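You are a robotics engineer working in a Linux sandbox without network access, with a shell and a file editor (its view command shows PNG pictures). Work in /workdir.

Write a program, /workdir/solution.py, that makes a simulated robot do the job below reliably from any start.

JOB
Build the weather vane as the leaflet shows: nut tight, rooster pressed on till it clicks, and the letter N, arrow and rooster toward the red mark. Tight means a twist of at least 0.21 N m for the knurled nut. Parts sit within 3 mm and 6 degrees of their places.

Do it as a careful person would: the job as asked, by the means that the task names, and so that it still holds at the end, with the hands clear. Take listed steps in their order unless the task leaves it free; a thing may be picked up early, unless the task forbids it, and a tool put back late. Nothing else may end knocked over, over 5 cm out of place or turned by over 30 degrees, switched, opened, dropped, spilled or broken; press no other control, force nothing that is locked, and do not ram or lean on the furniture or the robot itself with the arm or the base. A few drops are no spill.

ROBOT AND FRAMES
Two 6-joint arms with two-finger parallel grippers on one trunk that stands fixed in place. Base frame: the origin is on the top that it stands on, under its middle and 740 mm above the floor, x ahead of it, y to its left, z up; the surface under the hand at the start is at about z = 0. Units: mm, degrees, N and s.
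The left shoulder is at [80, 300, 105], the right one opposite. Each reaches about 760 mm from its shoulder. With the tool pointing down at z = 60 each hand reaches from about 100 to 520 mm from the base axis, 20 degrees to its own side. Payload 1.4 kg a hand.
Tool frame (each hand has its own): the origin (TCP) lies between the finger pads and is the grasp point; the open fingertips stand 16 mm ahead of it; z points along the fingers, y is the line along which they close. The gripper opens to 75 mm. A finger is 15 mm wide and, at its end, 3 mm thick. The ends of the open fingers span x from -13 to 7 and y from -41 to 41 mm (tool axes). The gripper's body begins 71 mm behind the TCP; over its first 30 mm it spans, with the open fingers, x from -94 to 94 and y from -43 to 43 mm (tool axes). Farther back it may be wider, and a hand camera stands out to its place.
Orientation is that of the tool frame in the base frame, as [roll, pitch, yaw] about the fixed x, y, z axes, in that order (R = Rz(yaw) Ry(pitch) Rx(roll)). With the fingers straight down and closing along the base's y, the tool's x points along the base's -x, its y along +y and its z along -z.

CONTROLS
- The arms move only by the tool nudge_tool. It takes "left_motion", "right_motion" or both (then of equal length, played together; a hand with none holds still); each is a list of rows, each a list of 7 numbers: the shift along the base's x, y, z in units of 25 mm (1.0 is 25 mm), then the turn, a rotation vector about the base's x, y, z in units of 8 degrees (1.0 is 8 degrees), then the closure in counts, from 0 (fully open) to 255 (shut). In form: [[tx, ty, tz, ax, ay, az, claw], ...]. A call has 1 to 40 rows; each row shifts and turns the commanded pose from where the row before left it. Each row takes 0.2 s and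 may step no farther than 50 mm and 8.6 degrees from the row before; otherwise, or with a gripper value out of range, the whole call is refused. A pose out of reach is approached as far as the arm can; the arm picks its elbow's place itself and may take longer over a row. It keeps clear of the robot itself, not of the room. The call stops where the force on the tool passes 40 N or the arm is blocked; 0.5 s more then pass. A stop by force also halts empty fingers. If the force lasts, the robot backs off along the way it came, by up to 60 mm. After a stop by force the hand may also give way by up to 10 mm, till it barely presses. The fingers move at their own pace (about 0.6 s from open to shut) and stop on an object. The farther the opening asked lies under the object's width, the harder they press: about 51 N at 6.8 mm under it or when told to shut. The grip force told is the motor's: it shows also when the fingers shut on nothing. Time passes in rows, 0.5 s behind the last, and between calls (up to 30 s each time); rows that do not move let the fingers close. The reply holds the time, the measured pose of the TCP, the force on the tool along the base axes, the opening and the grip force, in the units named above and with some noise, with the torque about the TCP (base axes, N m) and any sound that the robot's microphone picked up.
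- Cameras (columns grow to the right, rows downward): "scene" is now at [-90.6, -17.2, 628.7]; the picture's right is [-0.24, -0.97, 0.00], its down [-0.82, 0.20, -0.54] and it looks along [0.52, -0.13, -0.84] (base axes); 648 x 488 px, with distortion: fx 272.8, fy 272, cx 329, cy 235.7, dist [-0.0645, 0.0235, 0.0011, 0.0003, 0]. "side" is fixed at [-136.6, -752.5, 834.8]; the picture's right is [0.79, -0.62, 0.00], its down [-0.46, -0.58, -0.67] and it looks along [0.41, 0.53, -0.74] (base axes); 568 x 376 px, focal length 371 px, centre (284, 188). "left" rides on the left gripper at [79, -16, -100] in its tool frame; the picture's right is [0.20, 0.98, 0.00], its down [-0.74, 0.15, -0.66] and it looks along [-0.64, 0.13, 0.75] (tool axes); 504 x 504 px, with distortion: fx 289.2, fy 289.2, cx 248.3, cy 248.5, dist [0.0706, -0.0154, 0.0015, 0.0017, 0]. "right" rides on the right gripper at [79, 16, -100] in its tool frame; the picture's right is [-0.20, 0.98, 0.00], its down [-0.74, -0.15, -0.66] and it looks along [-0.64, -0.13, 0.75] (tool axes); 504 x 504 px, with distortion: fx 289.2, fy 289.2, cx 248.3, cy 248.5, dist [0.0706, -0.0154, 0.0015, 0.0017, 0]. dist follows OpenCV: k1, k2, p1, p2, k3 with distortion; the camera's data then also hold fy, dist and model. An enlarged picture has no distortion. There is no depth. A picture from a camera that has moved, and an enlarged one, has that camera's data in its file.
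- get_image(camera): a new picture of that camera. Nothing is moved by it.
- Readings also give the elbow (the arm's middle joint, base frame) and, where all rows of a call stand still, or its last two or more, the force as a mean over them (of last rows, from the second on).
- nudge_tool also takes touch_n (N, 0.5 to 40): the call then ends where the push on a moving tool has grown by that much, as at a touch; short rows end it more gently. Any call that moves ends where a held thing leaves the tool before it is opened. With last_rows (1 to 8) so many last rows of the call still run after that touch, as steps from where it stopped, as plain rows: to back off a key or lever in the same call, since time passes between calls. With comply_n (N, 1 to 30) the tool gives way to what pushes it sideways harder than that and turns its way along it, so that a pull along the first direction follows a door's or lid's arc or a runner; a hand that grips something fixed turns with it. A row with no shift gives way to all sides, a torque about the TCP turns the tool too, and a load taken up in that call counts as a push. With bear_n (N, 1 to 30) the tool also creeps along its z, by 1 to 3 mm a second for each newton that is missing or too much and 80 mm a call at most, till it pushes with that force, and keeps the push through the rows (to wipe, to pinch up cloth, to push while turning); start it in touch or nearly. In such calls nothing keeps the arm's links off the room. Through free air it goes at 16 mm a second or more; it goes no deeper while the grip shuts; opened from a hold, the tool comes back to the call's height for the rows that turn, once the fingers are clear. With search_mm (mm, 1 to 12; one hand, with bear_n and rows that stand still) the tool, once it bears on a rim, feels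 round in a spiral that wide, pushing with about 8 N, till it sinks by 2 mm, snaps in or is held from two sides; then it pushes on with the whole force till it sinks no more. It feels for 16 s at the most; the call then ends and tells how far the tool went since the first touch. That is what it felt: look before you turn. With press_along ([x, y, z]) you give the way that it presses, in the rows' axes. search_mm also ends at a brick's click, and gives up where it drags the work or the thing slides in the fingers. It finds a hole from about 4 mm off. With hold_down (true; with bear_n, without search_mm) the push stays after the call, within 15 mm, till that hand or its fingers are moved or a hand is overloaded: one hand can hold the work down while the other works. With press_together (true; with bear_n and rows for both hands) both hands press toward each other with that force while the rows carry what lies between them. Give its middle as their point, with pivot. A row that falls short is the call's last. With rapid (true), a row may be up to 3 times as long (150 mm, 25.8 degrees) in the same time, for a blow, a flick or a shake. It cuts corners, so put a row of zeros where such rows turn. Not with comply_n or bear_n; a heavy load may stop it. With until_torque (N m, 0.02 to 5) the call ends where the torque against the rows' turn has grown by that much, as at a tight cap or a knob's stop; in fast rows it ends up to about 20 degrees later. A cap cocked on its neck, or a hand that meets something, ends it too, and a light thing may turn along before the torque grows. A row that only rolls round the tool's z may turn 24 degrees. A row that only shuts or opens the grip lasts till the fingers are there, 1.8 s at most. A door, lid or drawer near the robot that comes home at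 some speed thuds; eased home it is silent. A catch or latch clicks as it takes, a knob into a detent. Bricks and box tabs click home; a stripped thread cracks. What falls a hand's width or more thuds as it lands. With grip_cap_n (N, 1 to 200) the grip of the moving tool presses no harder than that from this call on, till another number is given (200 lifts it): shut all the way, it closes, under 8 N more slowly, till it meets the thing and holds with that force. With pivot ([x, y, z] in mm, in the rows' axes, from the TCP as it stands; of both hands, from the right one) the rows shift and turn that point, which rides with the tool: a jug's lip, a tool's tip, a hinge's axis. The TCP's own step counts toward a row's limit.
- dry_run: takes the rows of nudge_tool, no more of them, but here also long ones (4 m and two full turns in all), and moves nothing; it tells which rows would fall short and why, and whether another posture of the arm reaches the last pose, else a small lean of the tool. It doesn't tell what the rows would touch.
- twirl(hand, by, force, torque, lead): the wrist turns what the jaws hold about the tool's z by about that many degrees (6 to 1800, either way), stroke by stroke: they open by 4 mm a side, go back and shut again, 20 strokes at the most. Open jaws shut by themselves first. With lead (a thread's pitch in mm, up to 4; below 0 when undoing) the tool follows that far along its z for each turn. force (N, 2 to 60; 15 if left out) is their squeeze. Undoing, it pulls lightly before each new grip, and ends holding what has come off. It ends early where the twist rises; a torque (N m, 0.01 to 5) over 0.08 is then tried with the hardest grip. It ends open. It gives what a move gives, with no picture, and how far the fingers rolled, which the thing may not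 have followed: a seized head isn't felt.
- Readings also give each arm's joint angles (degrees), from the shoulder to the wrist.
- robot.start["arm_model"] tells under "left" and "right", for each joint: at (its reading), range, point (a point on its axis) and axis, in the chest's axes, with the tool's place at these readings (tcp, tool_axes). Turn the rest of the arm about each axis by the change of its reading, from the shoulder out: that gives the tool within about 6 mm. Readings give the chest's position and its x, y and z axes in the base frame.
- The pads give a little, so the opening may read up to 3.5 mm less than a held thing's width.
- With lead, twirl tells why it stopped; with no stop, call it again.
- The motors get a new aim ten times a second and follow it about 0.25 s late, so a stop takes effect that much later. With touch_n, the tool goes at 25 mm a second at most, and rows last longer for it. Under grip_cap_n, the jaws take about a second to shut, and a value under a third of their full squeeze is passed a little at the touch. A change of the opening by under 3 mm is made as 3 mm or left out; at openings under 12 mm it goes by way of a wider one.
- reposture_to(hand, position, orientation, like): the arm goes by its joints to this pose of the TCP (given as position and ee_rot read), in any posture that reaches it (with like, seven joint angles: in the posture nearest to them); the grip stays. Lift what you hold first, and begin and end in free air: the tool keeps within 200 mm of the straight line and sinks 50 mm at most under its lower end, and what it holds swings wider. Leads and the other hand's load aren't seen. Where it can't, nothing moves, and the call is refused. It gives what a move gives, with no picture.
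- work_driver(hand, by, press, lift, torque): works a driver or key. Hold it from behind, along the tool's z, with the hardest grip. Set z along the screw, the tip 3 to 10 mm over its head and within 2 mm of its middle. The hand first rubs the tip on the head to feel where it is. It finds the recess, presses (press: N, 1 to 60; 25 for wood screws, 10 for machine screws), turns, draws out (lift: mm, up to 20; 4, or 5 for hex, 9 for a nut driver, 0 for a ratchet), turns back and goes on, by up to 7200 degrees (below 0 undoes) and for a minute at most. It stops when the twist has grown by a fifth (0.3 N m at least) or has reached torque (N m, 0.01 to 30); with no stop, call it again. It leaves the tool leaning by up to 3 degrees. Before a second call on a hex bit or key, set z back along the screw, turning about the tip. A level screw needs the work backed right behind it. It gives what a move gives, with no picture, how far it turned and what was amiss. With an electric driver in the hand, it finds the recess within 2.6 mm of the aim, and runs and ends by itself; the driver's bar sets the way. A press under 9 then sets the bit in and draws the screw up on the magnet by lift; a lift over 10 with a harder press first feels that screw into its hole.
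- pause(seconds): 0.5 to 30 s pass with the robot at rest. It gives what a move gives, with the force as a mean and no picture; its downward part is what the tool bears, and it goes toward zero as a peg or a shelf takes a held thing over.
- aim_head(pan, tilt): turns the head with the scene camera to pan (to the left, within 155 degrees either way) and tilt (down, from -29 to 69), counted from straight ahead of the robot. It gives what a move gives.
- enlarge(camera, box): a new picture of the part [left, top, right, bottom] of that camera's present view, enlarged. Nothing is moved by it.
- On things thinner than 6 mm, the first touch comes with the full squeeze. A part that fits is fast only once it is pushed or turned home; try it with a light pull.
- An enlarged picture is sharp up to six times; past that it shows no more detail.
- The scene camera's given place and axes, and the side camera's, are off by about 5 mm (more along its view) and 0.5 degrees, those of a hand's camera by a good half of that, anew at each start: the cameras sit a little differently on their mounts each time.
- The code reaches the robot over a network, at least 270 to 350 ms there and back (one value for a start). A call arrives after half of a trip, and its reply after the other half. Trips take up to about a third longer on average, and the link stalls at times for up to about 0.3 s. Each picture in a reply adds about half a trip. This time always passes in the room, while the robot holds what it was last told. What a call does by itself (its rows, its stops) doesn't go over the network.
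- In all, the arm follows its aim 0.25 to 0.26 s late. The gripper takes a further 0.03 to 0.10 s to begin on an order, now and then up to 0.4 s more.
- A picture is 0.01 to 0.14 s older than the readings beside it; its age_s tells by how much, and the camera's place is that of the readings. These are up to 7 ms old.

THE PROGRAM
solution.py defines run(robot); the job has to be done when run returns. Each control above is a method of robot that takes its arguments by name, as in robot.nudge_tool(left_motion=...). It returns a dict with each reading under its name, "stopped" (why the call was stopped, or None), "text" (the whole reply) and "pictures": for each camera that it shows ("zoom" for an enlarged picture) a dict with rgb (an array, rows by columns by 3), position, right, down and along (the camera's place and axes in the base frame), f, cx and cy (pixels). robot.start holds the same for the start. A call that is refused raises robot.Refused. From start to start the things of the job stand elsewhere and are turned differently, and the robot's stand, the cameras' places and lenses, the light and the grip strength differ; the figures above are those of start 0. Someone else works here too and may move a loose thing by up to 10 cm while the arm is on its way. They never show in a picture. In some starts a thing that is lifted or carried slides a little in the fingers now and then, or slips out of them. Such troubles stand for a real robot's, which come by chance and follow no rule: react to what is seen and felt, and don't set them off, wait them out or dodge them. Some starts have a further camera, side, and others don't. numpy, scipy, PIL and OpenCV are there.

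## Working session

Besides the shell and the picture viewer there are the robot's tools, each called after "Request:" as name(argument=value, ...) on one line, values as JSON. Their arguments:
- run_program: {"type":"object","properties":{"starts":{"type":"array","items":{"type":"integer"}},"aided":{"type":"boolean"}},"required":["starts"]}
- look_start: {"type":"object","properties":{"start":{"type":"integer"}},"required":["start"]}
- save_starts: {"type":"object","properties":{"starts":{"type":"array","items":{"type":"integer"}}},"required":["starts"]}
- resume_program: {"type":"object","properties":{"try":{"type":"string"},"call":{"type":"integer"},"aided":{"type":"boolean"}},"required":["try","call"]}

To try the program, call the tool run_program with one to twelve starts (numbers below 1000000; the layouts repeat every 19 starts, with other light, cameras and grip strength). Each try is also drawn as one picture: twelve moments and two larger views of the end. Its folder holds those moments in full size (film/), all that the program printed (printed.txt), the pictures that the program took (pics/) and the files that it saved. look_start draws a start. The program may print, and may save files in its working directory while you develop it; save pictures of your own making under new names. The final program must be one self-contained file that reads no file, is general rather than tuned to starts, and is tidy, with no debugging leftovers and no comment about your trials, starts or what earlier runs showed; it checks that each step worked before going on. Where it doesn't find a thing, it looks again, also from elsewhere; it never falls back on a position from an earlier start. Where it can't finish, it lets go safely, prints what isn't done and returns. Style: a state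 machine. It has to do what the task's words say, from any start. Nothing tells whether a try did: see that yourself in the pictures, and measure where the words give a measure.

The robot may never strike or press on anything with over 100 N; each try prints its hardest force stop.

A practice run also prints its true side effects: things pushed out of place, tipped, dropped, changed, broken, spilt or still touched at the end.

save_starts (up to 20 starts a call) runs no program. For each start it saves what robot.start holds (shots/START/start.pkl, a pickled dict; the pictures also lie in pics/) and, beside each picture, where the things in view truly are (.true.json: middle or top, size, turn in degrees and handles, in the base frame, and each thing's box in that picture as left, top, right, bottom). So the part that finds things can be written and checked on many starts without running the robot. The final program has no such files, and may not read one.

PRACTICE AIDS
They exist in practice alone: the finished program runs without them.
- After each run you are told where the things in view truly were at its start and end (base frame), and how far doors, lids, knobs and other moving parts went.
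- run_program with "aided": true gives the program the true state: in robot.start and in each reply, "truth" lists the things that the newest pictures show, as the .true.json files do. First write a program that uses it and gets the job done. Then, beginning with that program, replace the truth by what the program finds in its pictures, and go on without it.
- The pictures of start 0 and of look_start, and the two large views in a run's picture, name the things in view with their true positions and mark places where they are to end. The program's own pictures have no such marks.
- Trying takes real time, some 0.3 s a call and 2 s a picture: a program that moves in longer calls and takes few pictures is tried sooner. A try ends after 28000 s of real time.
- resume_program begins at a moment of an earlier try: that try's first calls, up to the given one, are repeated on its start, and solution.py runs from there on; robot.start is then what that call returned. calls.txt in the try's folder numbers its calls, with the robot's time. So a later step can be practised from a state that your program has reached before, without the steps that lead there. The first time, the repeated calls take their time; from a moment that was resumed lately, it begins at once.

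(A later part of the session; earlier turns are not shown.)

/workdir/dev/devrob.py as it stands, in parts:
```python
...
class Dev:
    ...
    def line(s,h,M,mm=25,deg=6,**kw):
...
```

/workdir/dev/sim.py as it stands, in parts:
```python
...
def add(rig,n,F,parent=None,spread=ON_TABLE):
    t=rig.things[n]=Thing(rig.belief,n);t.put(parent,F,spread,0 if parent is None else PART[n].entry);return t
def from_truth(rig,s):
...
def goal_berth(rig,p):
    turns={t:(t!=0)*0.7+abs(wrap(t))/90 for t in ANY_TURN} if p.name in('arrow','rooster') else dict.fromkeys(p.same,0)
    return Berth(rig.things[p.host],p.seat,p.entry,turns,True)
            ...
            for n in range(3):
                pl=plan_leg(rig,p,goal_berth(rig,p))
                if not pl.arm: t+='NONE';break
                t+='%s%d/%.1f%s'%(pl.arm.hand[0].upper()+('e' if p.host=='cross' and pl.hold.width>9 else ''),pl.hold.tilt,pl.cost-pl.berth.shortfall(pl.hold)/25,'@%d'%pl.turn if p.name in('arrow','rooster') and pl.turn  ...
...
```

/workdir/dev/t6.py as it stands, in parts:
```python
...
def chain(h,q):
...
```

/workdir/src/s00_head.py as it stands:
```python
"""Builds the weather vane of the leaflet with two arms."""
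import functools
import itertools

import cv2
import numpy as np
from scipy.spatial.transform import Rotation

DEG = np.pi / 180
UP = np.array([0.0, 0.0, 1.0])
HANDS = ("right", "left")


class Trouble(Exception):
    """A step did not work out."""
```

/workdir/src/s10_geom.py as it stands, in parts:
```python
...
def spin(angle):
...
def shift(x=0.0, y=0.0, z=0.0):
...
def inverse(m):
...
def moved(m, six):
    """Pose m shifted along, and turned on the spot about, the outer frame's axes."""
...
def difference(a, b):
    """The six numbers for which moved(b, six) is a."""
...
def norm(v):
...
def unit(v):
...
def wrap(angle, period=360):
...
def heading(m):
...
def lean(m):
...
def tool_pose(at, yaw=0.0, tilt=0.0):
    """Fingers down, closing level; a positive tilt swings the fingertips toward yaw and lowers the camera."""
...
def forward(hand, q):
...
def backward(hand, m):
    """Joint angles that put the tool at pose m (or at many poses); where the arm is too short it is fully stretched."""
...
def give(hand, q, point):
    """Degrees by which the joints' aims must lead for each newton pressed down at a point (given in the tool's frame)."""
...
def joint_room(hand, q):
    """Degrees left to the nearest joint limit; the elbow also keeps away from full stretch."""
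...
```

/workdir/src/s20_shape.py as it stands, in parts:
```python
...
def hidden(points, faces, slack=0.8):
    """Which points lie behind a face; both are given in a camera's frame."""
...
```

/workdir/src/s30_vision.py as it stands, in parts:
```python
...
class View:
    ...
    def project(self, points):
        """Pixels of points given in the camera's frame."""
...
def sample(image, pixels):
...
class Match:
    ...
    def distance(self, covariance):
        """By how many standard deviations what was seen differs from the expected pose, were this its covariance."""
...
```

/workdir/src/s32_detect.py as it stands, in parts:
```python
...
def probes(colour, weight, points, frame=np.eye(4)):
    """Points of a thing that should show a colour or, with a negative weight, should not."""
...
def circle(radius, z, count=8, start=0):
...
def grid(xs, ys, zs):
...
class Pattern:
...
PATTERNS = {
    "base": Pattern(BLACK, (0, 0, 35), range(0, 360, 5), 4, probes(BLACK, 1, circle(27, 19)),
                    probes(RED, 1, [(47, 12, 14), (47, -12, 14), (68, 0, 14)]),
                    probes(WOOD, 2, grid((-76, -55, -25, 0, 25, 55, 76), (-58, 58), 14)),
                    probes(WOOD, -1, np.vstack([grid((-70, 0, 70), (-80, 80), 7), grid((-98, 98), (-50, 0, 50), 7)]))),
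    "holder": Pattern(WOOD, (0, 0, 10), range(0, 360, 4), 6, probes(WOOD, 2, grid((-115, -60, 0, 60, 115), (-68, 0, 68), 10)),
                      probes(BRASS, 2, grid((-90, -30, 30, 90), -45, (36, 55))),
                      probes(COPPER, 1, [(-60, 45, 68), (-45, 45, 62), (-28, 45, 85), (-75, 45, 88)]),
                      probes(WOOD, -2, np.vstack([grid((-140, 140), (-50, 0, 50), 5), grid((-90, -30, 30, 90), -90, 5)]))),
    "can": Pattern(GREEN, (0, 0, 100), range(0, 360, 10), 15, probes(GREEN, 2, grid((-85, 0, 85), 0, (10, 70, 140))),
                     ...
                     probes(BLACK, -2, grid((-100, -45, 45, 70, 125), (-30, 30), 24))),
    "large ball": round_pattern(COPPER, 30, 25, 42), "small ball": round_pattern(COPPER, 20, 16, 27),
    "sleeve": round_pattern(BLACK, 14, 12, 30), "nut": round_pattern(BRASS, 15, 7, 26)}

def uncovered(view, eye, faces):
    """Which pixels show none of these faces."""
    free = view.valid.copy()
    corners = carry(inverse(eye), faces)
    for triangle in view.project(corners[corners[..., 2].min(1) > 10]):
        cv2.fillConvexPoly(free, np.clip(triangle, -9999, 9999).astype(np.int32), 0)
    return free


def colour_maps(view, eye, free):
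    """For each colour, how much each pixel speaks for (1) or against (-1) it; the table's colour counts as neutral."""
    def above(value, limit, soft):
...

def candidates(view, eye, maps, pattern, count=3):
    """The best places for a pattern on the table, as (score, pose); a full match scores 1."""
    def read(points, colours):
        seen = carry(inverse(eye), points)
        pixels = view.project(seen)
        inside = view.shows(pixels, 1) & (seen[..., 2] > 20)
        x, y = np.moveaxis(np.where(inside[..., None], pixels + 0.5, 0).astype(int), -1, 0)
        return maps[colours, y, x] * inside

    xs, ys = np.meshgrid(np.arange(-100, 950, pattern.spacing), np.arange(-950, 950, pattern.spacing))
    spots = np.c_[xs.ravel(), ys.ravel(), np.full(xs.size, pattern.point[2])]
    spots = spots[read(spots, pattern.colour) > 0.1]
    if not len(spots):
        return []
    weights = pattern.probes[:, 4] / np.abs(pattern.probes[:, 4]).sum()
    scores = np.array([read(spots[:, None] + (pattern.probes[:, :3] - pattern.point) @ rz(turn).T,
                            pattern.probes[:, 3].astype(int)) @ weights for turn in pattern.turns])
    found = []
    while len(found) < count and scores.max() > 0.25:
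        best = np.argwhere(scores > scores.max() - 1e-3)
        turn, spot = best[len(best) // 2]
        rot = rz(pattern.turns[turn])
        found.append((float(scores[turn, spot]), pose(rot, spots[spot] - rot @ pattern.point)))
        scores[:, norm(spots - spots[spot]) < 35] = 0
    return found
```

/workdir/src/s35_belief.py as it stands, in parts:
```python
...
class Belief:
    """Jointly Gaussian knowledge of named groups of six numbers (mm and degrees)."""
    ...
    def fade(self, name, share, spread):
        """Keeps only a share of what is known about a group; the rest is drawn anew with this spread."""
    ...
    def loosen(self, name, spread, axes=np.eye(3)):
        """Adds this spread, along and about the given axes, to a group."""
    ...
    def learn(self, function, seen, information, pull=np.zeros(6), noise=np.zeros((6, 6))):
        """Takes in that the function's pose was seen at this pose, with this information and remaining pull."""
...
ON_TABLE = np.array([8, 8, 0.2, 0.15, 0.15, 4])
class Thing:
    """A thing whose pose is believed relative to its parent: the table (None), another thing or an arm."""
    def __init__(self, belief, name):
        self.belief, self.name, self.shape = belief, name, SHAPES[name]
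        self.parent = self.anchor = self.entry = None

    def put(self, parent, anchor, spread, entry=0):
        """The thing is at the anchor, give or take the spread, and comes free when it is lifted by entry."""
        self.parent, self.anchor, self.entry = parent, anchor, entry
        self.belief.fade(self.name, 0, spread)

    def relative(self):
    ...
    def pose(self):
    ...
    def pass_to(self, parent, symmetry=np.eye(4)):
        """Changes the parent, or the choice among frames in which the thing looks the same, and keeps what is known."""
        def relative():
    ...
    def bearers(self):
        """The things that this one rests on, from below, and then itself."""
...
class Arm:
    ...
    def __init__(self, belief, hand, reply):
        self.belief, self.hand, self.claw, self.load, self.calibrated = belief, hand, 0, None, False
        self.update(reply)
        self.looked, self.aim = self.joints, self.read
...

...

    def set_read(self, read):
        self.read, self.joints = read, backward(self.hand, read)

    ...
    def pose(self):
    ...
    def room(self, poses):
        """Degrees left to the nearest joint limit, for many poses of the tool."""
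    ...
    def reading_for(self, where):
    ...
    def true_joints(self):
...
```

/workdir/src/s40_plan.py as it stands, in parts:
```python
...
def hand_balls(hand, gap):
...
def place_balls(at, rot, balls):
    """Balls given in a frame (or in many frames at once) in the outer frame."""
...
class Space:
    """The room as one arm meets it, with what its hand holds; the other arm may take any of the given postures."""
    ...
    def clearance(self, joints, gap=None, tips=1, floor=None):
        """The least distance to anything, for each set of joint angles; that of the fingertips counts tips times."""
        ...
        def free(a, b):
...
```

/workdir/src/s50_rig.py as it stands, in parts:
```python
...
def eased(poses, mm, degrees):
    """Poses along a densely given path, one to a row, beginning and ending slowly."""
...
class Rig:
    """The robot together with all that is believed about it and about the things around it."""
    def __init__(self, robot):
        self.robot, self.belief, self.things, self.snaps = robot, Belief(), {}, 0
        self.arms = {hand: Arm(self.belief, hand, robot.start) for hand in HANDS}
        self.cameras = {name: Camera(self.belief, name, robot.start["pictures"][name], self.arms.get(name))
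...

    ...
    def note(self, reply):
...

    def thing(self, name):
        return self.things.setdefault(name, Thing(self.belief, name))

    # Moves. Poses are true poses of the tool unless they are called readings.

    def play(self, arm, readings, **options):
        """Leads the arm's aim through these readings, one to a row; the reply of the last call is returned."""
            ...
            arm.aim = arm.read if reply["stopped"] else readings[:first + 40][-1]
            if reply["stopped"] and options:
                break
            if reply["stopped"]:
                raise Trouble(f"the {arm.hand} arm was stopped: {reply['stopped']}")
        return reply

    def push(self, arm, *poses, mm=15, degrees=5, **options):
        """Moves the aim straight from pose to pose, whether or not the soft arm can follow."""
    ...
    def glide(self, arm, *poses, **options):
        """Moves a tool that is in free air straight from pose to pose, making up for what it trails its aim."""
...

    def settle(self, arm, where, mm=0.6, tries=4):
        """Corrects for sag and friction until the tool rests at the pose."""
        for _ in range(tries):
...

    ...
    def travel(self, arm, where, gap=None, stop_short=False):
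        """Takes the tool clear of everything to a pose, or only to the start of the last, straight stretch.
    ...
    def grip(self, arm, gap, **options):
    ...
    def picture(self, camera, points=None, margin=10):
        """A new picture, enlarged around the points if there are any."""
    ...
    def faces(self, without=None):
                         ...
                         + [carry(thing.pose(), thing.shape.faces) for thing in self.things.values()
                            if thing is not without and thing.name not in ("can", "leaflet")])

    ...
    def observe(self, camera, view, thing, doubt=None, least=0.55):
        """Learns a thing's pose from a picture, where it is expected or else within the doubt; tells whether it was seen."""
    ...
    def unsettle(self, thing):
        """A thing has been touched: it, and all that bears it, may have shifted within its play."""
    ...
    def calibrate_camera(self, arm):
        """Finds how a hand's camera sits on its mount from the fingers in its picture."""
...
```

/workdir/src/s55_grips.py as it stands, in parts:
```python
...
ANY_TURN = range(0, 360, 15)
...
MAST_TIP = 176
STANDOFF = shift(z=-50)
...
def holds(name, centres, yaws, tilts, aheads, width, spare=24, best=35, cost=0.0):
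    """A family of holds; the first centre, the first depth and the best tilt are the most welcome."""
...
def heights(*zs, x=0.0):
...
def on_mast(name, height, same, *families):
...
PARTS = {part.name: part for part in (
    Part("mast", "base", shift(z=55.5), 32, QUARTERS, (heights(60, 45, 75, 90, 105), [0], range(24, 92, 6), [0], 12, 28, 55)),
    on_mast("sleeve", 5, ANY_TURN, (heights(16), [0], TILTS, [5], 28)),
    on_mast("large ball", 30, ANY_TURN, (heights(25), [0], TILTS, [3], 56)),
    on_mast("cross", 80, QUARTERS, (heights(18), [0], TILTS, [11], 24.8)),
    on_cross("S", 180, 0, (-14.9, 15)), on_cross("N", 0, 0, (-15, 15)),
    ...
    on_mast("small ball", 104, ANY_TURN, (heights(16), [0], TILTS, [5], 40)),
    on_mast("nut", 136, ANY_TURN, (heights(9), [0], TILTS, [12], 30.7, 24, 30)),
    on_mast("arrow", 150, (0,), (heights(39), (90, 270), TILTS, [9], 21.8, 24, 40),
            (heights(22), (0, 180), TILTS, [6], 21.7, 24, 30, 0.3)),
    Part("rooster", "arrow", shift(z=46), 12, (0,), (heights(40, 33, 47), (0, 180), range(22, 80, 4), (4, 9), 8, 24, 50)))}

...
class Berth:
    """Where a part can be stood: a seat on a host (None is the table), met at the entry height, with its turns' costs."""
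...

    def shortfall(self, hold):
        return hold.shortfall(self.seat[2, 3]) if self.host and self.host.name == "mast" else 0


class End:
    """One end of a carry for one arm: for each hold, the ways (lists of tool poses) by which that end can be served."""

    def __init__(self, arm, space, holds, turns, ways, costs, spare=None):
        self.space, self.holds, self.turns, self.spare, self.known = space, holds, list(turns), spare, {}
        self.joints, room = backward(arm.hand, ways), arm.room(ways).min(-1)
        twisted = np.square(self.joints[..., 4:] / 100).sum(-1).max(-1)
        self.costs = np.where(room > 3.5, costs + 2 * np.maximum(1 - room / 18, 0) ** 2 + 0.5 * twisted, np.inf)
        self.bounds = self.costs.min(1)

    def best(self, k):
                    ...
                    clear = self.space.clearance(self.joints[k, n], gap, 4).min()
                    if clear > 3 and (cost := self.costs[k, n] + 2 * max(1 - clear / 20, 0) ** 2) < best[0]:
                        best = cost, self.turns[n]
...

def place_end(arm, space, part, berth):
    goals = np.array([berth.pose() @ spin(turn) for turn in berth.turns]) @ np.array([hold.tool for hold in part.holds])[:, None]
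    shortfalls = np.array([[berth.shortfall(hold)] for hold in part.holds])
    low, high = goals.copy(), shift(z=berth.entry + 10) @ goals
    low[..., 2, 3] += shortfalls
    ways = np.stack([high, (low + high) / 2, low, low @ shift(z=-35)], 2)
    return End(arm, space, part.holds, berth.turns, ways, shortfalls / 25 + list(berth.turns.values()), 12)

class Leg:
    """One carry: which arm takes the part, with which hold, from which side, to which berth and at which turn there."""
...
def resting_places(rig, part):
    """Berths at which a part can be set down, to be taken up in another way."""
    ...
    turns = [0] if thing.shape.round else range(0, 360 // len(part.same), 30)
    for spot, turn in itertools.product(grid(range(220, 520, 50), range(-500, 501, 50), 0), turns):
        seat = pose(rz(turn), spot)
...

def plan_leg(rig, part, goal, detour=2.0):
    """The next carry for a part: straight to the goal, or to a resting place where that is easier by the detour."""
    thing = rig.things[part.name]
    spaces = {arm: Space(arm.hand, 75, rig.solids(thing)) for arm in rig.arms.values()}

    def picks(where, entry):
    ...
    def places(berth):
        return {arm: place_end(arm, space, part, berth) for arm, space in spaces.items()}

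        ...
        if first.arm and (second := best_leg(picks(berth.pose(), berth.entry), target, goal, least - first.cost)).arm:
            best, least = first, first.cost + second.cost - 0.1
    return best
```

```bash
cd /workdir && python3 - <<'E'
import re
def sub(f,a,b):
    s=open(f).read();assert s.count(a)==1,(f,a,s.count(a));open(f,'w').write(s.replace(a,b))
# things are permanent, with a lost flag
sub('src/s35_belief.py','''        self.parent = self.anchor = self.entry = None

    def put(self, parent, anchor, spread, entry=0):
        """The thing is at the anchor, give or take the spread, and comes free when it is lifted by entry."""
        self.parent, self.anchor, self.entry = parent, anchor, entry
        self.belief.fade(self.name, 0, spread)
''','''        self.forget()

    def put(self, parent, anchor, spread, entry=0):
        """The thing is at the anchor, give or take the spread, and comes free when it is lifted by entry."""
        self.parent, self.anchor, self.entry, self.lost = parent, anchor, entry, False
        self.belief.fade(self.name, 0, spread)

    def forget(self):
        self.put(None, shift(z=-2000), ON_TABLE)
        self.lost = True

    def known(self):
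        return not any(bearer.lost for bearer in self.bearers())
''')
sub('src/s50_rig.py','''        self.robot, self.belief, self.things, self.snaps = robot, Belief(), {}, 0
''','''        self.robot, self.belief, self.snaps = robot, Belief(), 0
        self.things = {name: Thing(self.belief, name) for name in SHAPES}
''')
sub('src/s50_rig.py','''    def thing(self, name):
        return self.things.setdefault(name, Thing(self.belief, name))

''','')
sub('src/s50_rig.py','''if thing is not without and thing.name not in ("can", "leaflet")])''','''if thing is not without and thing.known() and thing.name not in ("can", "leaflet")])''')
sub('src/s50_rig.py','''            if reply["stopped"] and options:
                break
            if reply["stopped"]:
                raise Trouble(f"the {arm.hand} arm was stopped: {reply['stopped']}")
        return reply
''','''            if arm.load and not arm.holding():
                raise Trouble(f"the {arm.load.name} slipped out of the fingers")
            if reply["stopped"] and options:
                break
            if reply["stopped"]:
                raise Trouble(f"the {arm.hand} arm {reply['stopped']}")
        return reply
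''')
sub('src/s50_rig.py','''    def settle(self''','''    def relax(self, arm):
        """Takes back what the aim has been pushed beyond the tool."""
        self.play(arm, eased([arm.aim, arm.read], 8, 3))

    def settle(self''')
sub('src/s35_belief.py','''    def set_read(self, read):''','''    def holding(self):
        return self.gap > max(self.grasp - 6, 2)

    def set_read(self, read):''')
sub('src/s35_belief.py','''        self.belief, self.hand, self.claw, self.load, self.calibrated = belief, hand, 0, None, False
''','''        self.belief, self.hand, self.claw = belief, hand, 0
        self.load, self.grasp = None, 0  # what the hand holds, and the gap at which it took it
''')
# holder pattern with what is in it
sub('src/s32_detect.py','''                      probes(BRASS, 2, grid((-90, -30, 30, 90), -45, (36, 55))),
                      probes(COPPER, 1, [(-60, 45, 68), (-45, 45, 62), (-28, 45, 85), (-75, 45, 88)]),
''','')
sub('src/s32_detect.py','''

def uncovered(''','''LOOKS = {"rooster": probes(COPPER, 1, [(-10, 0, 42), (5, 0, 36), (22, 0, 59), (-25, 0, 62)]),
         **{name: probes(BRASS, 0.5, grid(0, 0, (10, 29))) for name in LETTER_OUTLINES}}


def uncovered(''')
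sub('src/s32_detect.py','''def candidates(view, eye, maps, pattern, count=3):
    """The best places for a pattern on the table, as (score, pose); a full match scores 1."""''','''def candidates(view, eye, maps, pattern, more=(), count=3):
    """The best places on the table for a pattern, with more probes if any, as (score, pose); a full match scores 1."""''')
sub('src/s32_detect.py','''    weights = pattern.probes[:, 4] / np.abs(pattern.probes[:, 4]).sum()
    scores = np.array([read(spots[:, None] + (pattern.probes[:, :3] - pattern.point) @ rz(turn).T,
                            pattern.probes[:, 3].astype(int)) @ weights for turn in pattern.turns])
''','''    points, colours, weights = np.split(np.vstack([pattern.probes, *more]), (3, 4), 1)
    scores = np.array([read(spots[:, None] + (points - pattern.point) @ rz(turn).T, colours[:, 0].astype(int)) @ weights[:, 0]
                       for turn in pattern.turns]) / np.abs(weights).sum()
''')
E
cat > src/s58_search.py <<'E'
# ---------------------------------------------------------------- looking at things and finding them

IN_SLOT = (0.6, 0.6, 0.5, 1.5, 1.5, 2)
OBSTACLES = ("can", "leaflet", "stand")
FOLDED, RAISED = (-25, 92, 70, 0, 0), (20, 45, 70, 0, 0)


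def park(rig, arm, swing=40, posture=FOLDED):
    """Takes the arm up high at its own side."""
    options = np.array([(-SIDE[arm.hand] * (swing + more), *posture) for more in (0, 15, -15, 30, -30)], float)
    joints = options[np.argmax(np.minimum(rig.space(arm).clearance(options), 38))]
    if np.abs(arm.true_joints() - joints).max() > 8:
        rig.travel(arm, forward(arm.hand, joints), None if arm.load else 75)


def look(rig, camera, doubts, around=None, margin=8, least=0.55):
    """One enlarged picture of some things, each with its doubt; returns those that were seen."""
    view = rig.picture(camera, np.vstack([thing.points() for thing in doubts]) if around is None else around, margin)
    return [thing for thing, doubt in doubts.items() if rig.observe(camera, view, thing, doubt, least)]


def facing(camera, point, yaw, tilt, distance):
    """The tool pose at which the hand's camera has a point in good view."""
    where = tool_pose((0, 0, 0), yaw, tilt)
    return shift(*point - carry(where @ camera.seat(), unit((0, -0.3, 1)) * distance)) @ where


def bearing_of(vector):
    return np.arctan2(vector[1], vector[0]) / DEG


def go_to_see(rig, arm, points, options, costs, postures=()):
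    """Takes a free hand's camera to the cheapest of the options (yaw, tilt, distance) that shows the points, if any does."""
    camera = rig.cameras[arm.hand]
    poses = np.array([facing(camera, points.mean(0), *option) for option in options])
    joints = backward(arm.hand, poses)
    space, faces = rig.space(arm, 75, postures), rig.faces(arm)
    best, least = None, np.inf
    for k in np.argsort(costs, kind="stable"):
        if costs[k] < least and joint_room(arm.hand, joints[k]) > 7 and space.clearance(joints[k])[0] > 30:
            eye = inverse(poses[k] @ camera.seat())
            cost = costs[k] + 4 * hidden(carry(eye, points), carry(eye, faces), 25).mean()
            if cost < least:
                best, least = poses[k], cost
    if best is not None:
        rig.travel(arm, best, 75)
        return camera


def views_of(rig, arm, points, *wishes):
    """Takes a hand's camera to views near the wished ones (yaw from straight out, tilt, distance), one after the other."""
    changes = grid((0, -20, 20, -45, 45), (0, -12, 12, -25, 25, 40), (0, 50, 110, 180))
    for wish in wishes:
        options = changes + wish + (bearing_of(points.mean(0) - SHOULDER[arm.hand]), 0, 0)
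        if camera := go_to_see(rig, arm, points, options, norm(changes / (20, 12, 50))):
            yield camera


def all_views(rig):
    """Cameras on the table: the head's, with the arms at several places so that nothing stays behind them, then the hands'."""
    for swing, posture in ((40, FOLDED), (15, RAISED), (85, FOLDED)):
        for arm in rig.arms.values():
            park(rig, arm, swing, posture)
        for pan in (-15, -60, 35):
            rig.note(rig.robot.aim_head(pan=pan, tilt=58))
            yield rig.cameras["scene"]
    for arm in rig.arms.values():
        for reach, bearing in itertools.product((420, 220), (-80, -40, 0, 40, 80)):
            spot = SHOULDER[arm.hand] * (1, 1, 0) + rz(bearing)[:, 0] * reach
            yield from views_of(rig, arm, spot + circle(60, 20), (0, 15, 330))
        park(rig, arm)


def scan(rig, camera, things):
    """Searches one wide picture for things that stand on the table; each find is checked in an enlarged picture."""
    view, eye = rig.picture(camera), camera.pose()
    maps = colour_maps(view, eye, uncovered(view, eye, rig.faces()))
    for thing in things:
        before, obstacle = thing.anchor, thing.name in OBSTACLES
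        more = [np.c_[carry(other.anchor, LOOKS[name][:, :3]), LOOKS[name][:, 3:]]
                for name, other in rig.things.items() if other.parent is thing and name in LOOKS]
        for score, where in candidates(view, eye, maps * uncovered(view, eye, rig.faces()), PATTERNS[thing.name], more):
            if score < (0.7 if obstacle else 0.55):
                break
            thing.put(None, where, ON_TABLE)
            if obstacle or look(rig, camera, {thing: None}, margin=25, least=0.42 if more and score > 0.75 else 0.5):
                break
            thing.anchor, thing.lost = before, True


def search(rig, things, first=()):
    """Looks for lost things, with the first cameras and then from ever more places; obstacles may well be absent."""
    for count, camera in enumerate(itertools.chain(first, all_views(rig))):
        scan(rig, camera, [thing for thing in things if thing.lost])
        missing = [thing.name for thing in things if thing.lost and (thing.name not in OBSTACLES or count < 5)]
        if not missing:
            return
    raise Trouble("nowhere to be seen: " + ", ".join(missing))


def redness(view, camera, thing, point):
    pixel = view.project(carry(inverse(camera.pose()) @ thing.pose(), point + circle(5, 0)))
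    red, green, _ = np.log(sample(view.rgb, pixel[None])[0].mean(0) + 8)
    return red - green


def calibrate(rig):
    """Learns the arms' errors by looking at the base from several sides, and makes sure on which side its red mark is."""
    base, north = rig.things["base"], 0
    for arm in rig.arms.values():
        mounted, seen = False, 0
        park(rig, rig.other(arm))
        for camera in views_of(rig, arm, carry(base.pose(), circle(40, 20)),
                               (0, 15, 260), (-55, 15, 230), (0, 45, 220), (55, 15, 230), (0, -10, 230)):
            mounted = mounted or rig.calibrate_camera(arm)
            view = rig.picture(camera, base.points(), 15 if seen else 50)
            if rig.observe(camera, view, base, least=0.5):
                seen += 1
                north += redness(view, camera, base, (55, 0, 14)) - redness(view, camera, base, (-55, 0, 14))
        if seen < 2:
            raise Trouble(f"the {arm.hand} hand's camera did not find the base")
    if north < 0:
        base.pass_to(None, spin(180))


E
cat > src/s60_skills.py <<'E'
# ---------------------------------------------------------------- picking and placing

SLID = np.array([2.5, 0.5, 2.5, 1.5, 4, 1.5])  # how far a thing may slide between the fingers, in the tool's axes
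NUDGED = np.array([4, 4, 0.5, 1, 1, 4])
ASKEW = np.array([1, 1, 4, 3, 3, 5])
HOVER = 12


def hosts(thing):
    """The doubts with which to look at a host and at what bears it; only the arrow can turn freely."""
    return {bearer: np.array([0, 0, 0, 0, 0, 12]) if bearer.name == "arrow" else None
            for bearer in (thing.bearers()[-2:] if thing else ())}


def reach_for(rig, thing, leg):
    """Brings the open fingers round a part, looking twice on the way, since it may have been moved."""
    arm, tool = leg.arm, leg.hold.tool
    thing.pass_to(thing.parent, spin(leg.side))
    planned, lowest = thing.pose(), thing.bearers()[0]
    rig.travel(arm, planned @ tool @ STANDOFF, leg.hold.opening, stop_short=True)
    beside = [other for other in rig.things.values() if thing.parent and other.parent is thing.parent and other is not thing]
    doubts = {**hosts(thing.parent), **dict.fromkeys(beside), thing: NUDGED}
    if lowest.name == "holder":
        doubts[lowest] = NUDGED
    for stages in ((50, 24), (0,)):
        if thing not in look(rig, rig.cameras[arm.hand], doubts, thing.points(), 20):
            lowest.lost = lowest.name != "base"
            raise Trouble(f"the {thing.name} is not where it was")
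        if norm(thing.pose()[:3, 3] - planned[:3, 3]) > 15:
            raise Trouble(f"the {thing.name} has moved")
        rig.glide(arm, *[thing.pose() @ tool @ shift(z=-back) for back in stages], mm=12)
    rig.settle(arm, thing.pose() @ tool, 1.2)


def take(rig, thing, leg):
    """Shuts the fingers, which centre and square the part, and lifts it free."""
    arm, hold = leg.arm, leg.hold
    rig.grip(arm, 0, grip_cap_n=200)
    if abs(arm.gap - hold.width + 1.2) > 3.3:
        rig.grip(arm, hold.opening)
        raise Trouble(f"the fingers missed the {thing.name}")
    if thing.parent:
        rig.unsettle(thing.parent)
    thing.pass_to(arm)
    arm.load, arm.grasp = thing, arm.gap
    squared = 0 if thing.shape.sphere else 1
    rig.belief.loosen(thing.name, (0.7, 3, 0.7, 1 + 2 * squared, 1.5, 1 + 2 * squared), thing.anchor[:3, :3].T)
    rig.belief.learn(lambda: thing.relative() @ hold.tool, np.eye(4), np.diag([0, 2, 0, 2 * squared, 0, 2 * squared]))
    rig.glide(arm, shift(z=thing.entry + 18) @ arm.pose(), mm=10)


def look_at_load(rig, arm):
    """Finds how the part lies in the fingers, where it may have slid."""
    return any(look(rig, rig.cameras[arm.hand], {arm.load: SLID * wide}, margin=12 * wide) for wide in (1, 3))


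def goal_of(leg, rise, aside=(0, 0)):
    """The tool's pose when the held part is this far above its seat."""
    return leg.berth.pose() @ spin(leg.turn) @ shift(*aside, rise) @ inverse(leg.arm.load.relative())


def offset(leg):
    """How far the held part is beside its berth, and how far above."""
    at = (inverse(leg.berth.pose()) @ leg.arm.load.pose())[:3, 3]
    return norm(at[:2]), at[2]


def watch(rig, leg):
    """Sends the other hand to where its camera sees the berth across this hand's line of sight; returns the cameras."""
    arm, berth = leg.arm, leg.berth
    points = carry(berth.pose(), circle(12, berth.mouth()) + np.arange(-2, 6)[:, None] * UP * 3)
    along = bearing_of(points.mean(0) - rig.cameras[arm.hand].pose()[:3, 3])
    options = grid(range(-180, 180, 15), (20, 32, 44, 55, 65), (170, 220, 280, 350, 430))
    costs = 2.5 * np.cos((options[:, 0] - along) * DEG) ** 2 + np.abs(options[:, 1] - 48) / 40 + options[:, 2] / 200
    low = goal_of(leg, berth.shortfall(leg.hold))
    camera = go_to_see(rig, rig.other(arm), points, options, costs, backward(arm.hand, np.array([low, low @ STANDOFF])))
    return [camera or head_on(rig, points.mean(0)), rig.cameras[arm.hand]]


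def head_on(rig, point):
    rig.note(rig.robot.aim_head(pan=float(bearing_of(point - rig.cameras["scene"].pose()[:3, 3])), tilt=45))
    return rig.cameras["scene"]


def inspect(rig, leg, cameras):
    """Looks at the held part together with what it goes on."""
    thing, host = leg.arm.load, leg.berth.host
    around = carry(thing.pose(), np.vstack([circle(15, -35), circle(15, 40)]))
    seen = []
    for wide in (1, 3):
        for camera in cameras:
            seen += look(rig, camera, {**hosts(host), thing: SLID * wide}, around, 20 * wide)
        if thing in seen:
            return seen
    raise Trouble(f"the {thing.name} is not to be seen in the fingers")


def line_up(rig, leg, cameras, rise, aside):
    """Brings the held part down to this height over its seat, step by step, until it is seen to be in line."""
    arm, seen = leg.arm, []
    for _ in range(6):
        seen += inspect(rig, leg, cameras)
        off = difference(goal_of(leg, rise, aside), arm.pose())
        at = (inverse(leg.berth.pose() @ spin(leg.turn)) @ arm.load.pose())[:3, 3]
        if norm(at[:2] - aside) < 0.9 and abs(at[2] - rise) < 2 and norm(off[3:]) < 1.5:
            break
        rig.settle(arm, goal_of(leg, rise + 3 * (norm(at[:2] - aside) > 3), aside), tries=3)
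    if leg.berth.host not in seen:
        raise Trouble(f"the {leg.berth.host.name} is not where it was")


def lower(rig, leg, aside=(0, 0)):
    """Takes the part down as far as the hand can go, or until it touches."""
    rises = np.linspace(offset(leg)[1], leg.berth.shortfall(leg.hold) - 2, 6)[1:]
    rig.push(leg.arm, *[goal_of(leg, rise, aside) for rise in rises], mm=5, touch_n=15)
    if leg.berth.host:
        rig.unsettle(leg.berth.host)


def lift_clear(rig, arm, berth, above=HOVER):
    """Lifts the held part straight up if it is in or on the berth."""
    at = (inverse(berth.pose()) @ arm.load.pose())[:3, 3]
    if norm(at[:2]) < 25 and at[2] < berth.entry + above - 2:
        rig.glide(arm, *[shift(z=rise) @ arm.pose() for rise in np.linspace(0, berth.entry + above - at[2], 5)], mm=8)


def let_go(rig, leg):
    arm, thing = leg.arm, leg.arm.load
    rig.relax(arm)
    arm.load = None
    leg.berth.receive(thing, leg.turn)
    rig.grip(arm, leg.hold.width + 12)
    rig.glide(arm, arm.pose() @ shift(z=-35), mm=10)


def confirm(rig, thing, cameras):
    """Whether a part is seen where it has been put: by these cameras, or else from other places."""
    def others():
        yield head_on(rig, thing.pose()[:3, 3])
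        for arm in rig.arms.values():
            park(rig, rig.other(arm))
            yield from views_of(rig, arm, thing.points(), (-40, 35, 200), (40, 35, 200))

    doubts = {**hosts(thing.parent), thing: ASKEW if thing.parent else NUDGED}
    return any(thing in look(rig, camera, doubts, thing.points(), 20, 0.6) for camera in itertools.chain(cameras, others()))


E
cat > src/s65_turn.py <<'E'
# ---------------------------------------------------------------- tightening the nut

NUT_SEAT, NUT_PITCH = 135.7, 1.25
NUT_HOLDS = holds("nut", heights(9), [0], range(14, 54, 4), [12], 30.7, 14, 30)
TIGHT = 0.38  # N m beyond the arm's friction


def about(frame, angles, tool):
    """The tool's poses as it turns, with a frame, about that frame's upright axis."""
    return np.array([frame @ spin(angle) for angle in angles]) @ tool


def plan_strokes(rig):
    """The arm, the hold and the ends of the longest arc through which a hand can turn the nut."""
    mast, turns = rig.things["mast"], np.arange(0, 360, 5)
    solids = rig.solids(mast, rig.things["nut"], rig.things["small ball"])
    best, most = None, 0
    for arm, hold in itertools.product(rig.arms.values(), NUT_HOLDS):
        low, high = (about(mast.pose() @ shift(z=z), turns, hold.tool) for z in (NUT_SEAT, NUT_SEAT + 8))
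        clear = Space(arm.hand, round(hold.opening), solids).clearance(backward(arm.hand, low))
        good = (np.minimum(arm.room(low), arm.room(high)) > 5) & (clear > 8)
        length = -5
        for k in range(2 * len(turns)):
            length = length + 5 if good[k % len(turns)] else -5
            if length >= 40 and (worth := min(length, 130) - 40 * hold.cost) > most:
                spare = max(length - 110, 0) / 2
                best, most = (arm, hold, 5 * k - spare, 5 * k - length + spare), worth
    if best is None:
        raise Trouble("no hand can turn the nut")
    return best


class Wrench:
    """A hand that turns the nut clockwise, stroke by stroke, from the first angle to the last."""

    def __init__(self, rig):
        self.rig, self.nut, self.mast = rig, rig.things["nut"], rig.things["mast"]
        self.arm, self.hold, self.first, self.last = plan_strokes(rig)
        self.friction = [0.05]

    def height(self):
        return self.nut.relative()[2, 3]

    def arc(self, *angles):
        return about(self.mast.pose() @ shift(z=self.height()), np.linspace(angles[0], angles[-1], 16), self.hold.tool)

    def angle(self):
        middle = (self.first + self.last) / 2
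        return middle + wrap(heading(inverse(self.mast.pose()) @ self.arm.pose() @ inverse(self.hold.tool)) - middle)

    def look(self):
        self.rig.unsettle(self.mast)
        self.nut.put(self.mast, shift(z=self.height()), (0.4, 0.4, 1.5, 1, 1, 1), MAST_TIP - NUT_SEAT)
        doubts = {self.mast: None, self.rig.things["small ball"]: None, self.nut: ASKEW}
        return self.nut in look(self.rig, self.rig.cameras[self.arm.hand], doubts, self.nut.points(), 30)

    def come(self):
        middle = (self.first + self.last) / 2
        park(self.rig, self.rig.other(self.arm))
        self.rig.travel(self.arm, self.arc(middle)[0] @ shift(z=-35), self.hold.opening)
        if not self.look():
            raise Trouble("the nut is not to be seen on the mast")
        self.rig.glide(self.arm, self.arc(middle)[0], mm=10)

    def open_at(self, angle):
        self.rig.grip(self.arm, self.hold.opening)
        self.rig.glide(self.arm, *self.arc(self.angle(), angle), mm=30, degrees=8)

    def shut(self, force):
        self.rig.grip(self.arm, 0, grip_cap_n=force)
        if abs(self.arm.gap - self.hold.width + 1) > 4:
            self.rig.grip(self.arm, self.hold.opening)
            raise Trouble("the fingers missed the nut")

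    def stroke(self, sink):
        """One light stroke that bears down a little; tells whether the nut resisted."""
        self.shut(30)
        poses = [shift(z=-sink * min(k / 5, 1)) @ where for k, where in enumerate(self.arc(self.first, self.last))]
        stopped = self.rig.push(self.arm, *poses, degrees=7, until_torque=0.15)["stopped"]
        self.nut.anchor = shift(z=NUT_PITCH * (self.angle() - self.first) / 360) @ self.nut.anchor
        if not stopped:
            self.friction.append(self.arm.torque[2])
        return bool(stopped)

    def pull(self):
        """Turns on in small steps with the hardest grip; returns the greatest twist that the nut took."""
        self.rig.settle(self.arm, self.arc(self.first)[0], 1)
        self.shut(200)
        friction, most = max(np.median(self.friction), 0), 0
        for angle in np.arange(self.first - 3, self.last, -3):
            self.rig.play(self.arm, [self.arm.reading_for(self.arc(angle)[0])] * 3)
            most = max(most, self.arm.torque[2] - friction)
            if most > TIGHT or self.arm.torque[2] - friction < most - 0.12:
                break
        self.rig.relax(self.arm)
        return most

    def leave(self):
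        self.open_at((self.first + self.last) / 2)
        self.rig.glide(self.arm, self.arm.pose() @ shift(z=-35), mm=10)


def tighten(rig):
    wrench, pulls = Wrench(rig), []
    wrench.come()
    resisted, turned = False, 0
    while turned < 12 * 360:
        wrench.open_at(wrench.first)
        if resisted or turned % 500 < wrench.first - wrench.last:
            wrench.look()
        if resisted and wrench.height() < NUT_SEAT + 1.8:
            pulls.append(wrench.pull())
            if pulls[-1] > TIGHT or len(pulls) > 2 and max(pulls) > 0.27:
                return wrench.leave()
        else:
            resisted = wrench.stroke(2.5 if wrench.height() > PARTS["nut"].seat[2, 3] - 1 else 0.8)
        turned += wrench.first - wrench.last
    wrench.leave()
    raise Trouble("the nut does not come tight")


# ---------------------------------------------------------------- pressing the rooster on and turning the arrow

def press(rig, arm):
    """Presses the held part straight down, ever harder, until it clicks; the joints' aims lead so that it stays upright."""
    start, snaps, force = backward(arm.hand, arm.aim), rig.snaps, 0
    lead = give(arm.hand, start, arm.load.relative()[:3, 3])
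    try:
        while rig.snaps == snaps and force < 30 and joint_room(arm.hand, start + lead * force) > -3:
            rig.play(arm, [forward(arm.hand, start + lead * (force + more)) for more in (0.75, 1.5, 1.5, 1.5)])
            force += 1.5
    finally:
        rig.relax(arm)
    return rig.snaps > snaps


@functools.lru_cache
def prods(way):
    """Tool poses, in the arrow's frame, at which the shut fingertips touch one of its fins to turn it this way (1 or -1)."""
    solids = SHAPES["arrow"].solids + [solid.at(PARTS["rooster"].seat) for solid in SHAPES["rooster"].solids]
    balls, found = hand_balls("right", 0), []
    for x, slant, tilt in grid((-88, 102), range(-90, 91, 30), (25, 35, 45, 57, 70)):
        tool = tool_pose((x, 0, 21), 90 * way * np.sign(x) + slant, tilt) @ shift(z=-14)
        tools = about(np.eye(4), -way * np.arange(0, 12, 0.2), tool)
        centres = place_balls(tools[:, :3, 3], tools[:, :3, :3], balls)[..., :3]
        apart = np.min([solid.distance(centres) for solid in solids], 0) - balls[:, 3]
        touch = np.argmax(apart.min(1) > 0)
        if touch and apart[touch, balls[:, 2] < -40].min() > 6:
            found.append(tools[touch])
    return np.array(found)


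def plan_swing(rig, angle):
    """The arm and the tool poses of the push that turns the arrow farthest toward this angle."""
    arrow, way = rig.things["arrow"], np.sign(angle)
    turning = [thing for thing in rig.things.values() if arrow in thing.bearers()]
    angles = np.r_[-12 * way, -6 * way, np.linspace(0, angle, int(abs(angle) / 6) + 2)]
    where, still = arrow.pose(), rig.solids(*turning)
    rooms = [still + [solid.at(where @ spin(turn) @ inverse(where)) for thing in turning for solid in thing.solids()]
             for turn in angles[2:]]
    poses = about(where, angles, prods(way)[:, None])
    best, most = (None, None), 0
    for arm in rig.arms.values():
        slack = np.minimum.accumulate(arm.room(poses), 1)[:, 2:]
        bounds = np.where(slack > 4, np.abs(angles[2:]) + np.minimum(slack, 20), 0)
        for k in np.argsort(-bounds.max(1)):
            if bounds[k].max() <= most:
                break
            joints, clear = backward(arm.hand, poses[k]), np.inf
            for n in np.flatnonzero(bounds[k]):
                clear = min(clear, Space(arm.hand, 0, still).clearance(joints[n + 2])[0],
                            3 * Space(arm.hand, 0, rooms[n]).clearance(joints[n])[0])
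                if clear < 12:
                    break
                if n and (worth := bounds[k, n] - max(30 - clear, 0)) > most:
                    best, most = (arm, poses[k, :n + 3]), worth
    return best


def arrow_heading(rig):
    return heading(inverse(rig.things["base"].pose()) @ rig.things["arrow"].pose())


def swing(rig, wanted, slack):
    """Turns the arrow on its pin until its heading on the base is the wanted one."""
    arrow = rig.things["arrow"]
    for _ in range(10):
        off = wrap(wanted - arrow_heading(rig))
        if abs(off) < slack:
            return
        arm, poses = plan_swing(rig, off)
        if arm is None:
            arm, poses = plan_swing(rig, off - 360 * np.sign(off))
        if arm is None:
            raise Trouble("no hand reaches the arrow")
        park(rig, rig.other(arm))
        tools = inverse(arrow.pose()) @ poses
        rig.travel(arm, poses[0], 0)
        look(rig, rig.cameras[arm.hand], hosts(arrow), arrow.points())
        before = arrow.pose()
        rig.settle(arm, before @ tools[1], 1)
        rig.push(arm, *before @ tools[2:], mm=6, degrees=3.5)
        turned = heading(inverse(before) @ arm.pose() @ inverse(tools[2]))
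        arrow.put(arrow.parent, arrow.relative() @ spin(turned), (0.5, 0.5, 0.3, 1, 1, 4), arrow.entry)
        rig.unsettle(arrow.parent)
        rig.glide(arm, about(arrow.pose(), [-10 * np.sign(turned)], inverse(arrow.pose()) @ arm.pose())[0], mm=10)
        if not confirm(rig, arrow, [rig.cameras[arm.hand]]):
            raise Trouble("the arrow is not to be seen on the mast")
    raise Trouble("the arrow does not stay at its heading")


E
cat > src/s70_job.py <<'E'
# ---------------------------------------------------------------- the job

DITHER = ((0, 0), (0, 0), (1.5, 0), (-1.5, 0), (0, 1.5), (0, -1.5))
MOST_SETBACKS = 10  # for one step of the leaflet


class Job:
    """The state machine: each state does one step, checks it, and returns the next state."""

    def __init__(self, robot):
        self.rig, self.todo, self.setbacks = Rig(robot), list(PARTS.values()), 0
        self.home = self.wake  # where to go on after a setback
        self.leg = self.origin = self.cameras = self.tries = None
        for name, slot in SLOTS.items():
            self.rig.things[name].put(self.rig.things["holder"], slot, IN_SLOT, PARTS[name].entry)

    def run(self, state):
        while state:
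            try:
                state = state()
            except (Trouble, self.rig.robot.Refused) as trouble:
                print(f"{state.__name__}: {trouble}")
                self.setbacks += 1
                state = None if state == self.give_up else self.recover if self.setbacks <= MOST_SETBACKS else self.give_up

    @property
    def part(self):
        return self.todo[0]

    @property
    def thing(self):
        return self.rig.things[self.part.name]

    def goal(self, turns=None):
        part = self.part
        if turns is None:
            turns = {turn: abs(wrap(turn)) / 180 for turn in ANY_TURN} if part.name == "arrow" else dict.fromkeys(part.same, 0)
        return Berth(self.rig.things[part.host], part.seat, part.entry, turns, True)

    def wake(self):
        self.home = self.survey
        for arm in self.rig.arms.values():
            at = arm.pose()[:3, 3]
            self.rig.glide(arm, tool_pose(at + 20 * UP), tool_pose((at[0] - 20, at[1], 270), 0, 35))
        return self.survey

    def survey(self):
        search(self.rig, [self.rig.things[name] for name in PATTERNS])
        calibrate(self.rig)
        self.home = self.choose
        return self.choose

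    def choose(self):
        """Plans how the next part gets to its place."""
        if not self.thing.known():
            return self.find
        if self.part.name == "rooster":
            return self.offer_arrow
        self.leg = plan_leg(self.rig, self.part, self.goal())
        return self.pick

    def find(self):
        search(self.rig, [self.thing.bearers()[0]], [self.rig.cameras[self.leg.arm.hand]])
        return self.choose

    def offer_arrow(self):
        """Turns the arrow to where a hand can best bring the rooster to it."""
        turns = {turn: (turn != 0) * 0.5 + abs(wrap(turn)) / 200 for turn in ANY_TURN}
        leg = plan_leg(self.rig, self.part, self.goal(turns), turning=[self.rig.things["arrow"]])
        if leg.berth.final and leg.turn:
            swing(self.rig, arrow_heading(self.rig) + leg.turn, 4)
        self.leg = plan_leg(self.rig, self.part, self.goal()) if leg.berth.final else leg
        return self.pick

    def pick(self):
        park(self.rig, self.rig.other(self.leg.arm))
        reach_for(self.rig, self.thing, self.leg)
        self.origin = Berth(self.thing.parent, self.thing.relative(), self.thing.entry, {0: 0})
        take(self.rig, self.thing, self.leg)
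        return self.carry

    def carry(self):
        """Takes the part over its berth, or to a resting place if it has slid so far that the berth is out of reach."""
        look_at_load(self.rig, self.leg.arm)
        self.leg = plan_placing(self.rig, self.part, self.leg)
        park(self.rig, self.rig.other(self.leg.arm))
        self.rig.travel(self.leg.arm, goal_of(self.leg, self.leg.berth.entry + HOVER))
        self.cameras = watch(self.rig, self.leg) if self.leg.berth.host else [self.rig.cameras[self.leg.arm.hand]]
        return self.insert if self.leg.berth.host else self.set_down

    def set_down(self):
        look_at_load(self.rig, self.leg.arm)
        self.rig.settle(self.leg.arm, goal_of(self.leg, 6), 1)
        lower(self.rig, self.leg)
        return self.release

    def insert(self):
        """Lines the part up and lowers it until it is seen to have gone in."""
        rig, leg, berth = self.rig, self.leg, self.leg.berth
        for aside in DITHER:
            line_up(rig, leg, self.cameras, berth.entry + 4, aside)
            lower(rig, leg, aside)
            inspect(rig, leg, self.cameras)
            beside, rise = offset(leg)
            if beside < 3.5 and rise < berth.shortfall(leg.hold) + 5.5:
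                return self.click if berth.final and self.part.name == "rooster" else self.release
            rig.relax(leg.arm)
            lift_clear(rig, leg.arm, berth, 7)
        raise Trouble(f"the {self.part.name} does not go in")

    def click(self):
        if not press(self.rig, self.leg.arm):
            raise Trouble("the rooster did not click")
        return self.release

    def release(self):
        let_go(self.rig, self.leg)
        return self.check

    def check(self):
        """A part that is not seen where it was put is searched for; one that sits badly is taken up again."""
        thing, berth = self.thing, self.leg.berth
        if not confirm(self.rig, thing, self.cameras):
            thing.forget()
            raise Trouble(f"the {thing.name} is not where it was put")
        if not berth.final:
            return self.choose
        off = inverse(berth.seat) @ thing.relative()
        if norm(off[:2, 3]) > 3 or off[2, 3] > (6 if thing.name == "nut" else 3) or lean(off) > 6:
            raise Trouble(f"the {thing.name} does not sit right")
        self.home = {"nut": self.tighten, "rooster": self.point}.get(thing.name, self.next_step)
        return self.home

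    def tighten(self):
        tighten(self.rig)
        return self.next_step

    def point(self):
        swing(self.rig, 0, 1.8)
        return self.next_step

    def next_step(self):
        self.todo.pop(0)
        self.setbacks, self.home = 0, self.choose if self.todo else self.finish
        return self.home

    def finish(self):
        for arm in self.rig.arms.values():
            park(self.rig, arm)

    def recover(self):
        """Gets the arms out of any push, and goes on with what they still hold."""
        for arm in self.rig.arms.values():
            load, arm.load = arm.load, None
            self.rig.relax(arm)
            if load and arm.holding():
                arm.load = load
                for berth in (self.origin, self.leg.berth):
                    lift_clear(self.rig, arm, berth)
                return self.carry
            if load:
                load.forget()
        return self.home

    def give_up(self):
        print("Not done:", ", ".join(part.name for part in self.todo))
        return self.finish


def run(robot):
    job = Job(robot)
    job.run(job.wake)
E
python3 - <<'E'
def sub(f,a,b):
    s=open(f).read();assert s.count(a)==1,(f,a,s.count(a));open(f,'w').write(s.replace(a,b))
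f='/workdir/src/s55_grips.py'
sub(f,'''    def shortfall(self, hold):
        return hold.shortfall(self.seat[2, 3]) if self.host and self.host.name == "mast" else 0
''','''    def threaded(self):
        return self.host is not None and self.host.name == "mast"

    def mouth(self):
        """The height over the seat at which the host ends."""
        return self.entry if self.threaded() else 0

    def shortfall(self, hold):
        return hold.shortfall(self.seat[2, 3]) if self.threaded() else 0

    def receive(self, thing, turn):
        """The thing has been put here; a turn that makes no difference to it is left out."""
        seat = self.seat if turn in PARTS[thing.name].same else self.seat @ spin(turn)
        thing.put(self.host, seat, (0.5, 0.5, 0.7, 1.2, 1.2, 2.5) if self.host else ON_TABLE, self.entry)
''')
sub(f,'''on_mast("nut", 136,''','''on_mast("nut", 142,''')
sub(f,'''    def __init__(self, arm, space, holds, turns, ways, costs, spare=None):
        self.space, self.holds, self.turns, self.spare, self.known = space, holds, list(turns), spare, {}
''','''    def __init__(self, arm, space, holds, turns, ways, costs, spare=None, least=3.5):
        self.space, self.holds, self.turns, self.spare, self.least, self.known = space, holds, list(turns), spare, least, {}
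''')
sub(f,'room > 3.5, costs','room > least, costs')
sub(f,'if clear > 3 and','if clear > self.least and')
sub(f,'''def place_end(arm, space, part, berth):
    goals = np.array([berth.pose() @ spin(turn) for turn in berth.turns]) @ np.array([hold.tool for hold in part.holds])[:, None]
    shortfalls = np.array([[berth.shortfall(hold)] for hold in part.holds])
''','''def place_end(arm, space, holds, berth, least=3.5):
    goals = np.array([berth.pose() @ spin(turn) for turn in berth.turns]) @ np.array([hold.tool for hold in holds])[:, None]
    shortfalls = np.array([[berth.shortfall(hold)] for hold in holds])
''')
sub(f,'End(arm, space, part.holds, berth.turns, ways, shortfalls / 25 + list(berth.turns.values()), 12)','End(arm, space, holds, berth.turns, ways, shortfalls / 25 + list(berth.turns.values()), 12, least)')
sub(f,'place_end(arm, space, part, berth) for','place_end(arm, space, part.holds, berth) for')
sub(f,'''def plan_leg(rig, part, goal, detour=2.0):
    """The next carry for a part: straight to the goal, or to a resting place where that is easier by the detour."""
    thing = rig.things[part.name]
    spaces = {arm: Space(arm.hand, 75, rig.solids(thing)) for arm in rig.arms.values()}
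''','''def plan_leg(rig, part, goal, turning=(), detour=2.0):
    """The next carry for a part: straight to the goal, or to a resting place where that is easier by the detour."""
    thing = rig.things[part.name]
    spaces = {arm: Space(arm.hand, 75, rig.solids(thing, *turning)) for arm in rig.arms.values()}
''')
sub(f,'''            best, least = first, first.cost + second.cost - 0.1
    return best
''','''            best, least = first, first.cost + second.cost - 0.1
    if best.arm is None:
        raise Trouble(f"no hand can bring the {part.name} to its place")
    return best


def plan_placing(rig, part, leg):
    """The leg once more, for the hold as it has turned out: to its berth if that is still in reach, else to a resting place."""
    arm, hold = leg.arm, copy.copy(leg.hold)
    hold.tool = inverse(arm.load.relative())
    space = Space(arm.hand, 75, rig.solids(arm.load))
    for berths in (lambda: [leg.berth], lambda: resting_places(rig, part)):
        for berth in berths():
            cost, turn = place_end(arm, space, [hold], berth, -1).best(0)
            if turn is not None:
                return Leg(cost, arm, hold, 0, berth, turn)
    raise Trouble(f"the {part.name} cannot be put anywhere")
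''')
sub(f,'(heights(40, 33, 47), (0, 180), range(22, 80, 4), (4, 9), 8, 24, 50)','(heights(40, 33, 47, 27), (0, 180), range(22, 80, 2), (4, 9, 14), 8, 24, 50)')
sub(f,'grid(range(220, 520, 50), range(-500, 501, 50), 0)','grid(range(220, 580, 50), range(-500, 501, 50), 0)')
sub('/workdir/src/s00_head.py','import functools','import copy\nimport functools')
f='/workdir/dev/sim.py'
sub(f,"t=rig.things[n]=Thing(rig.belief,n);t.put","t=rig.things[n];t.put")
sub(f,'''                pl=plan_leg(rig,p,goal_berth(rig,p))
                if not pl.arm: t+='NONE';break''','''                try: pl=plan_leg(rig,p,goal_berth(rig,p),[rig.things['arrow']]*(p.name=='rooster'))
                except Trouble: t+='NONE';break''')
sub(f,"(t!=0)*0.7+abs(wrap(t))/90","abs(wrap(t))/200")
E
cd dev && timeout 500 python3 sim.py 5 15 12 14 16 2 | sed 's/.*nut:/nut:/'
```

```text
nut:R30/0.9 arr:NONE roo:R46/0.5@285 9.6s
nut:L38/0.9 arr:L42/0.3@330 roo:L42/3.4@45 11.9s
nut:R42/1.1 arr:L42/0.3@345 roo:L38/3.7@240 14.6s
nut:R34/0.9 arr:L42/0.3@330 roo:L48/1.4@240 9.6s
nut:R34/0.8 arr:L42/0.7@120 roo:L44/2.1@240 8.3s
nut:R38/0.9 arr:L42/0.9@330 roo:L46/1.3@240 16.1s
```

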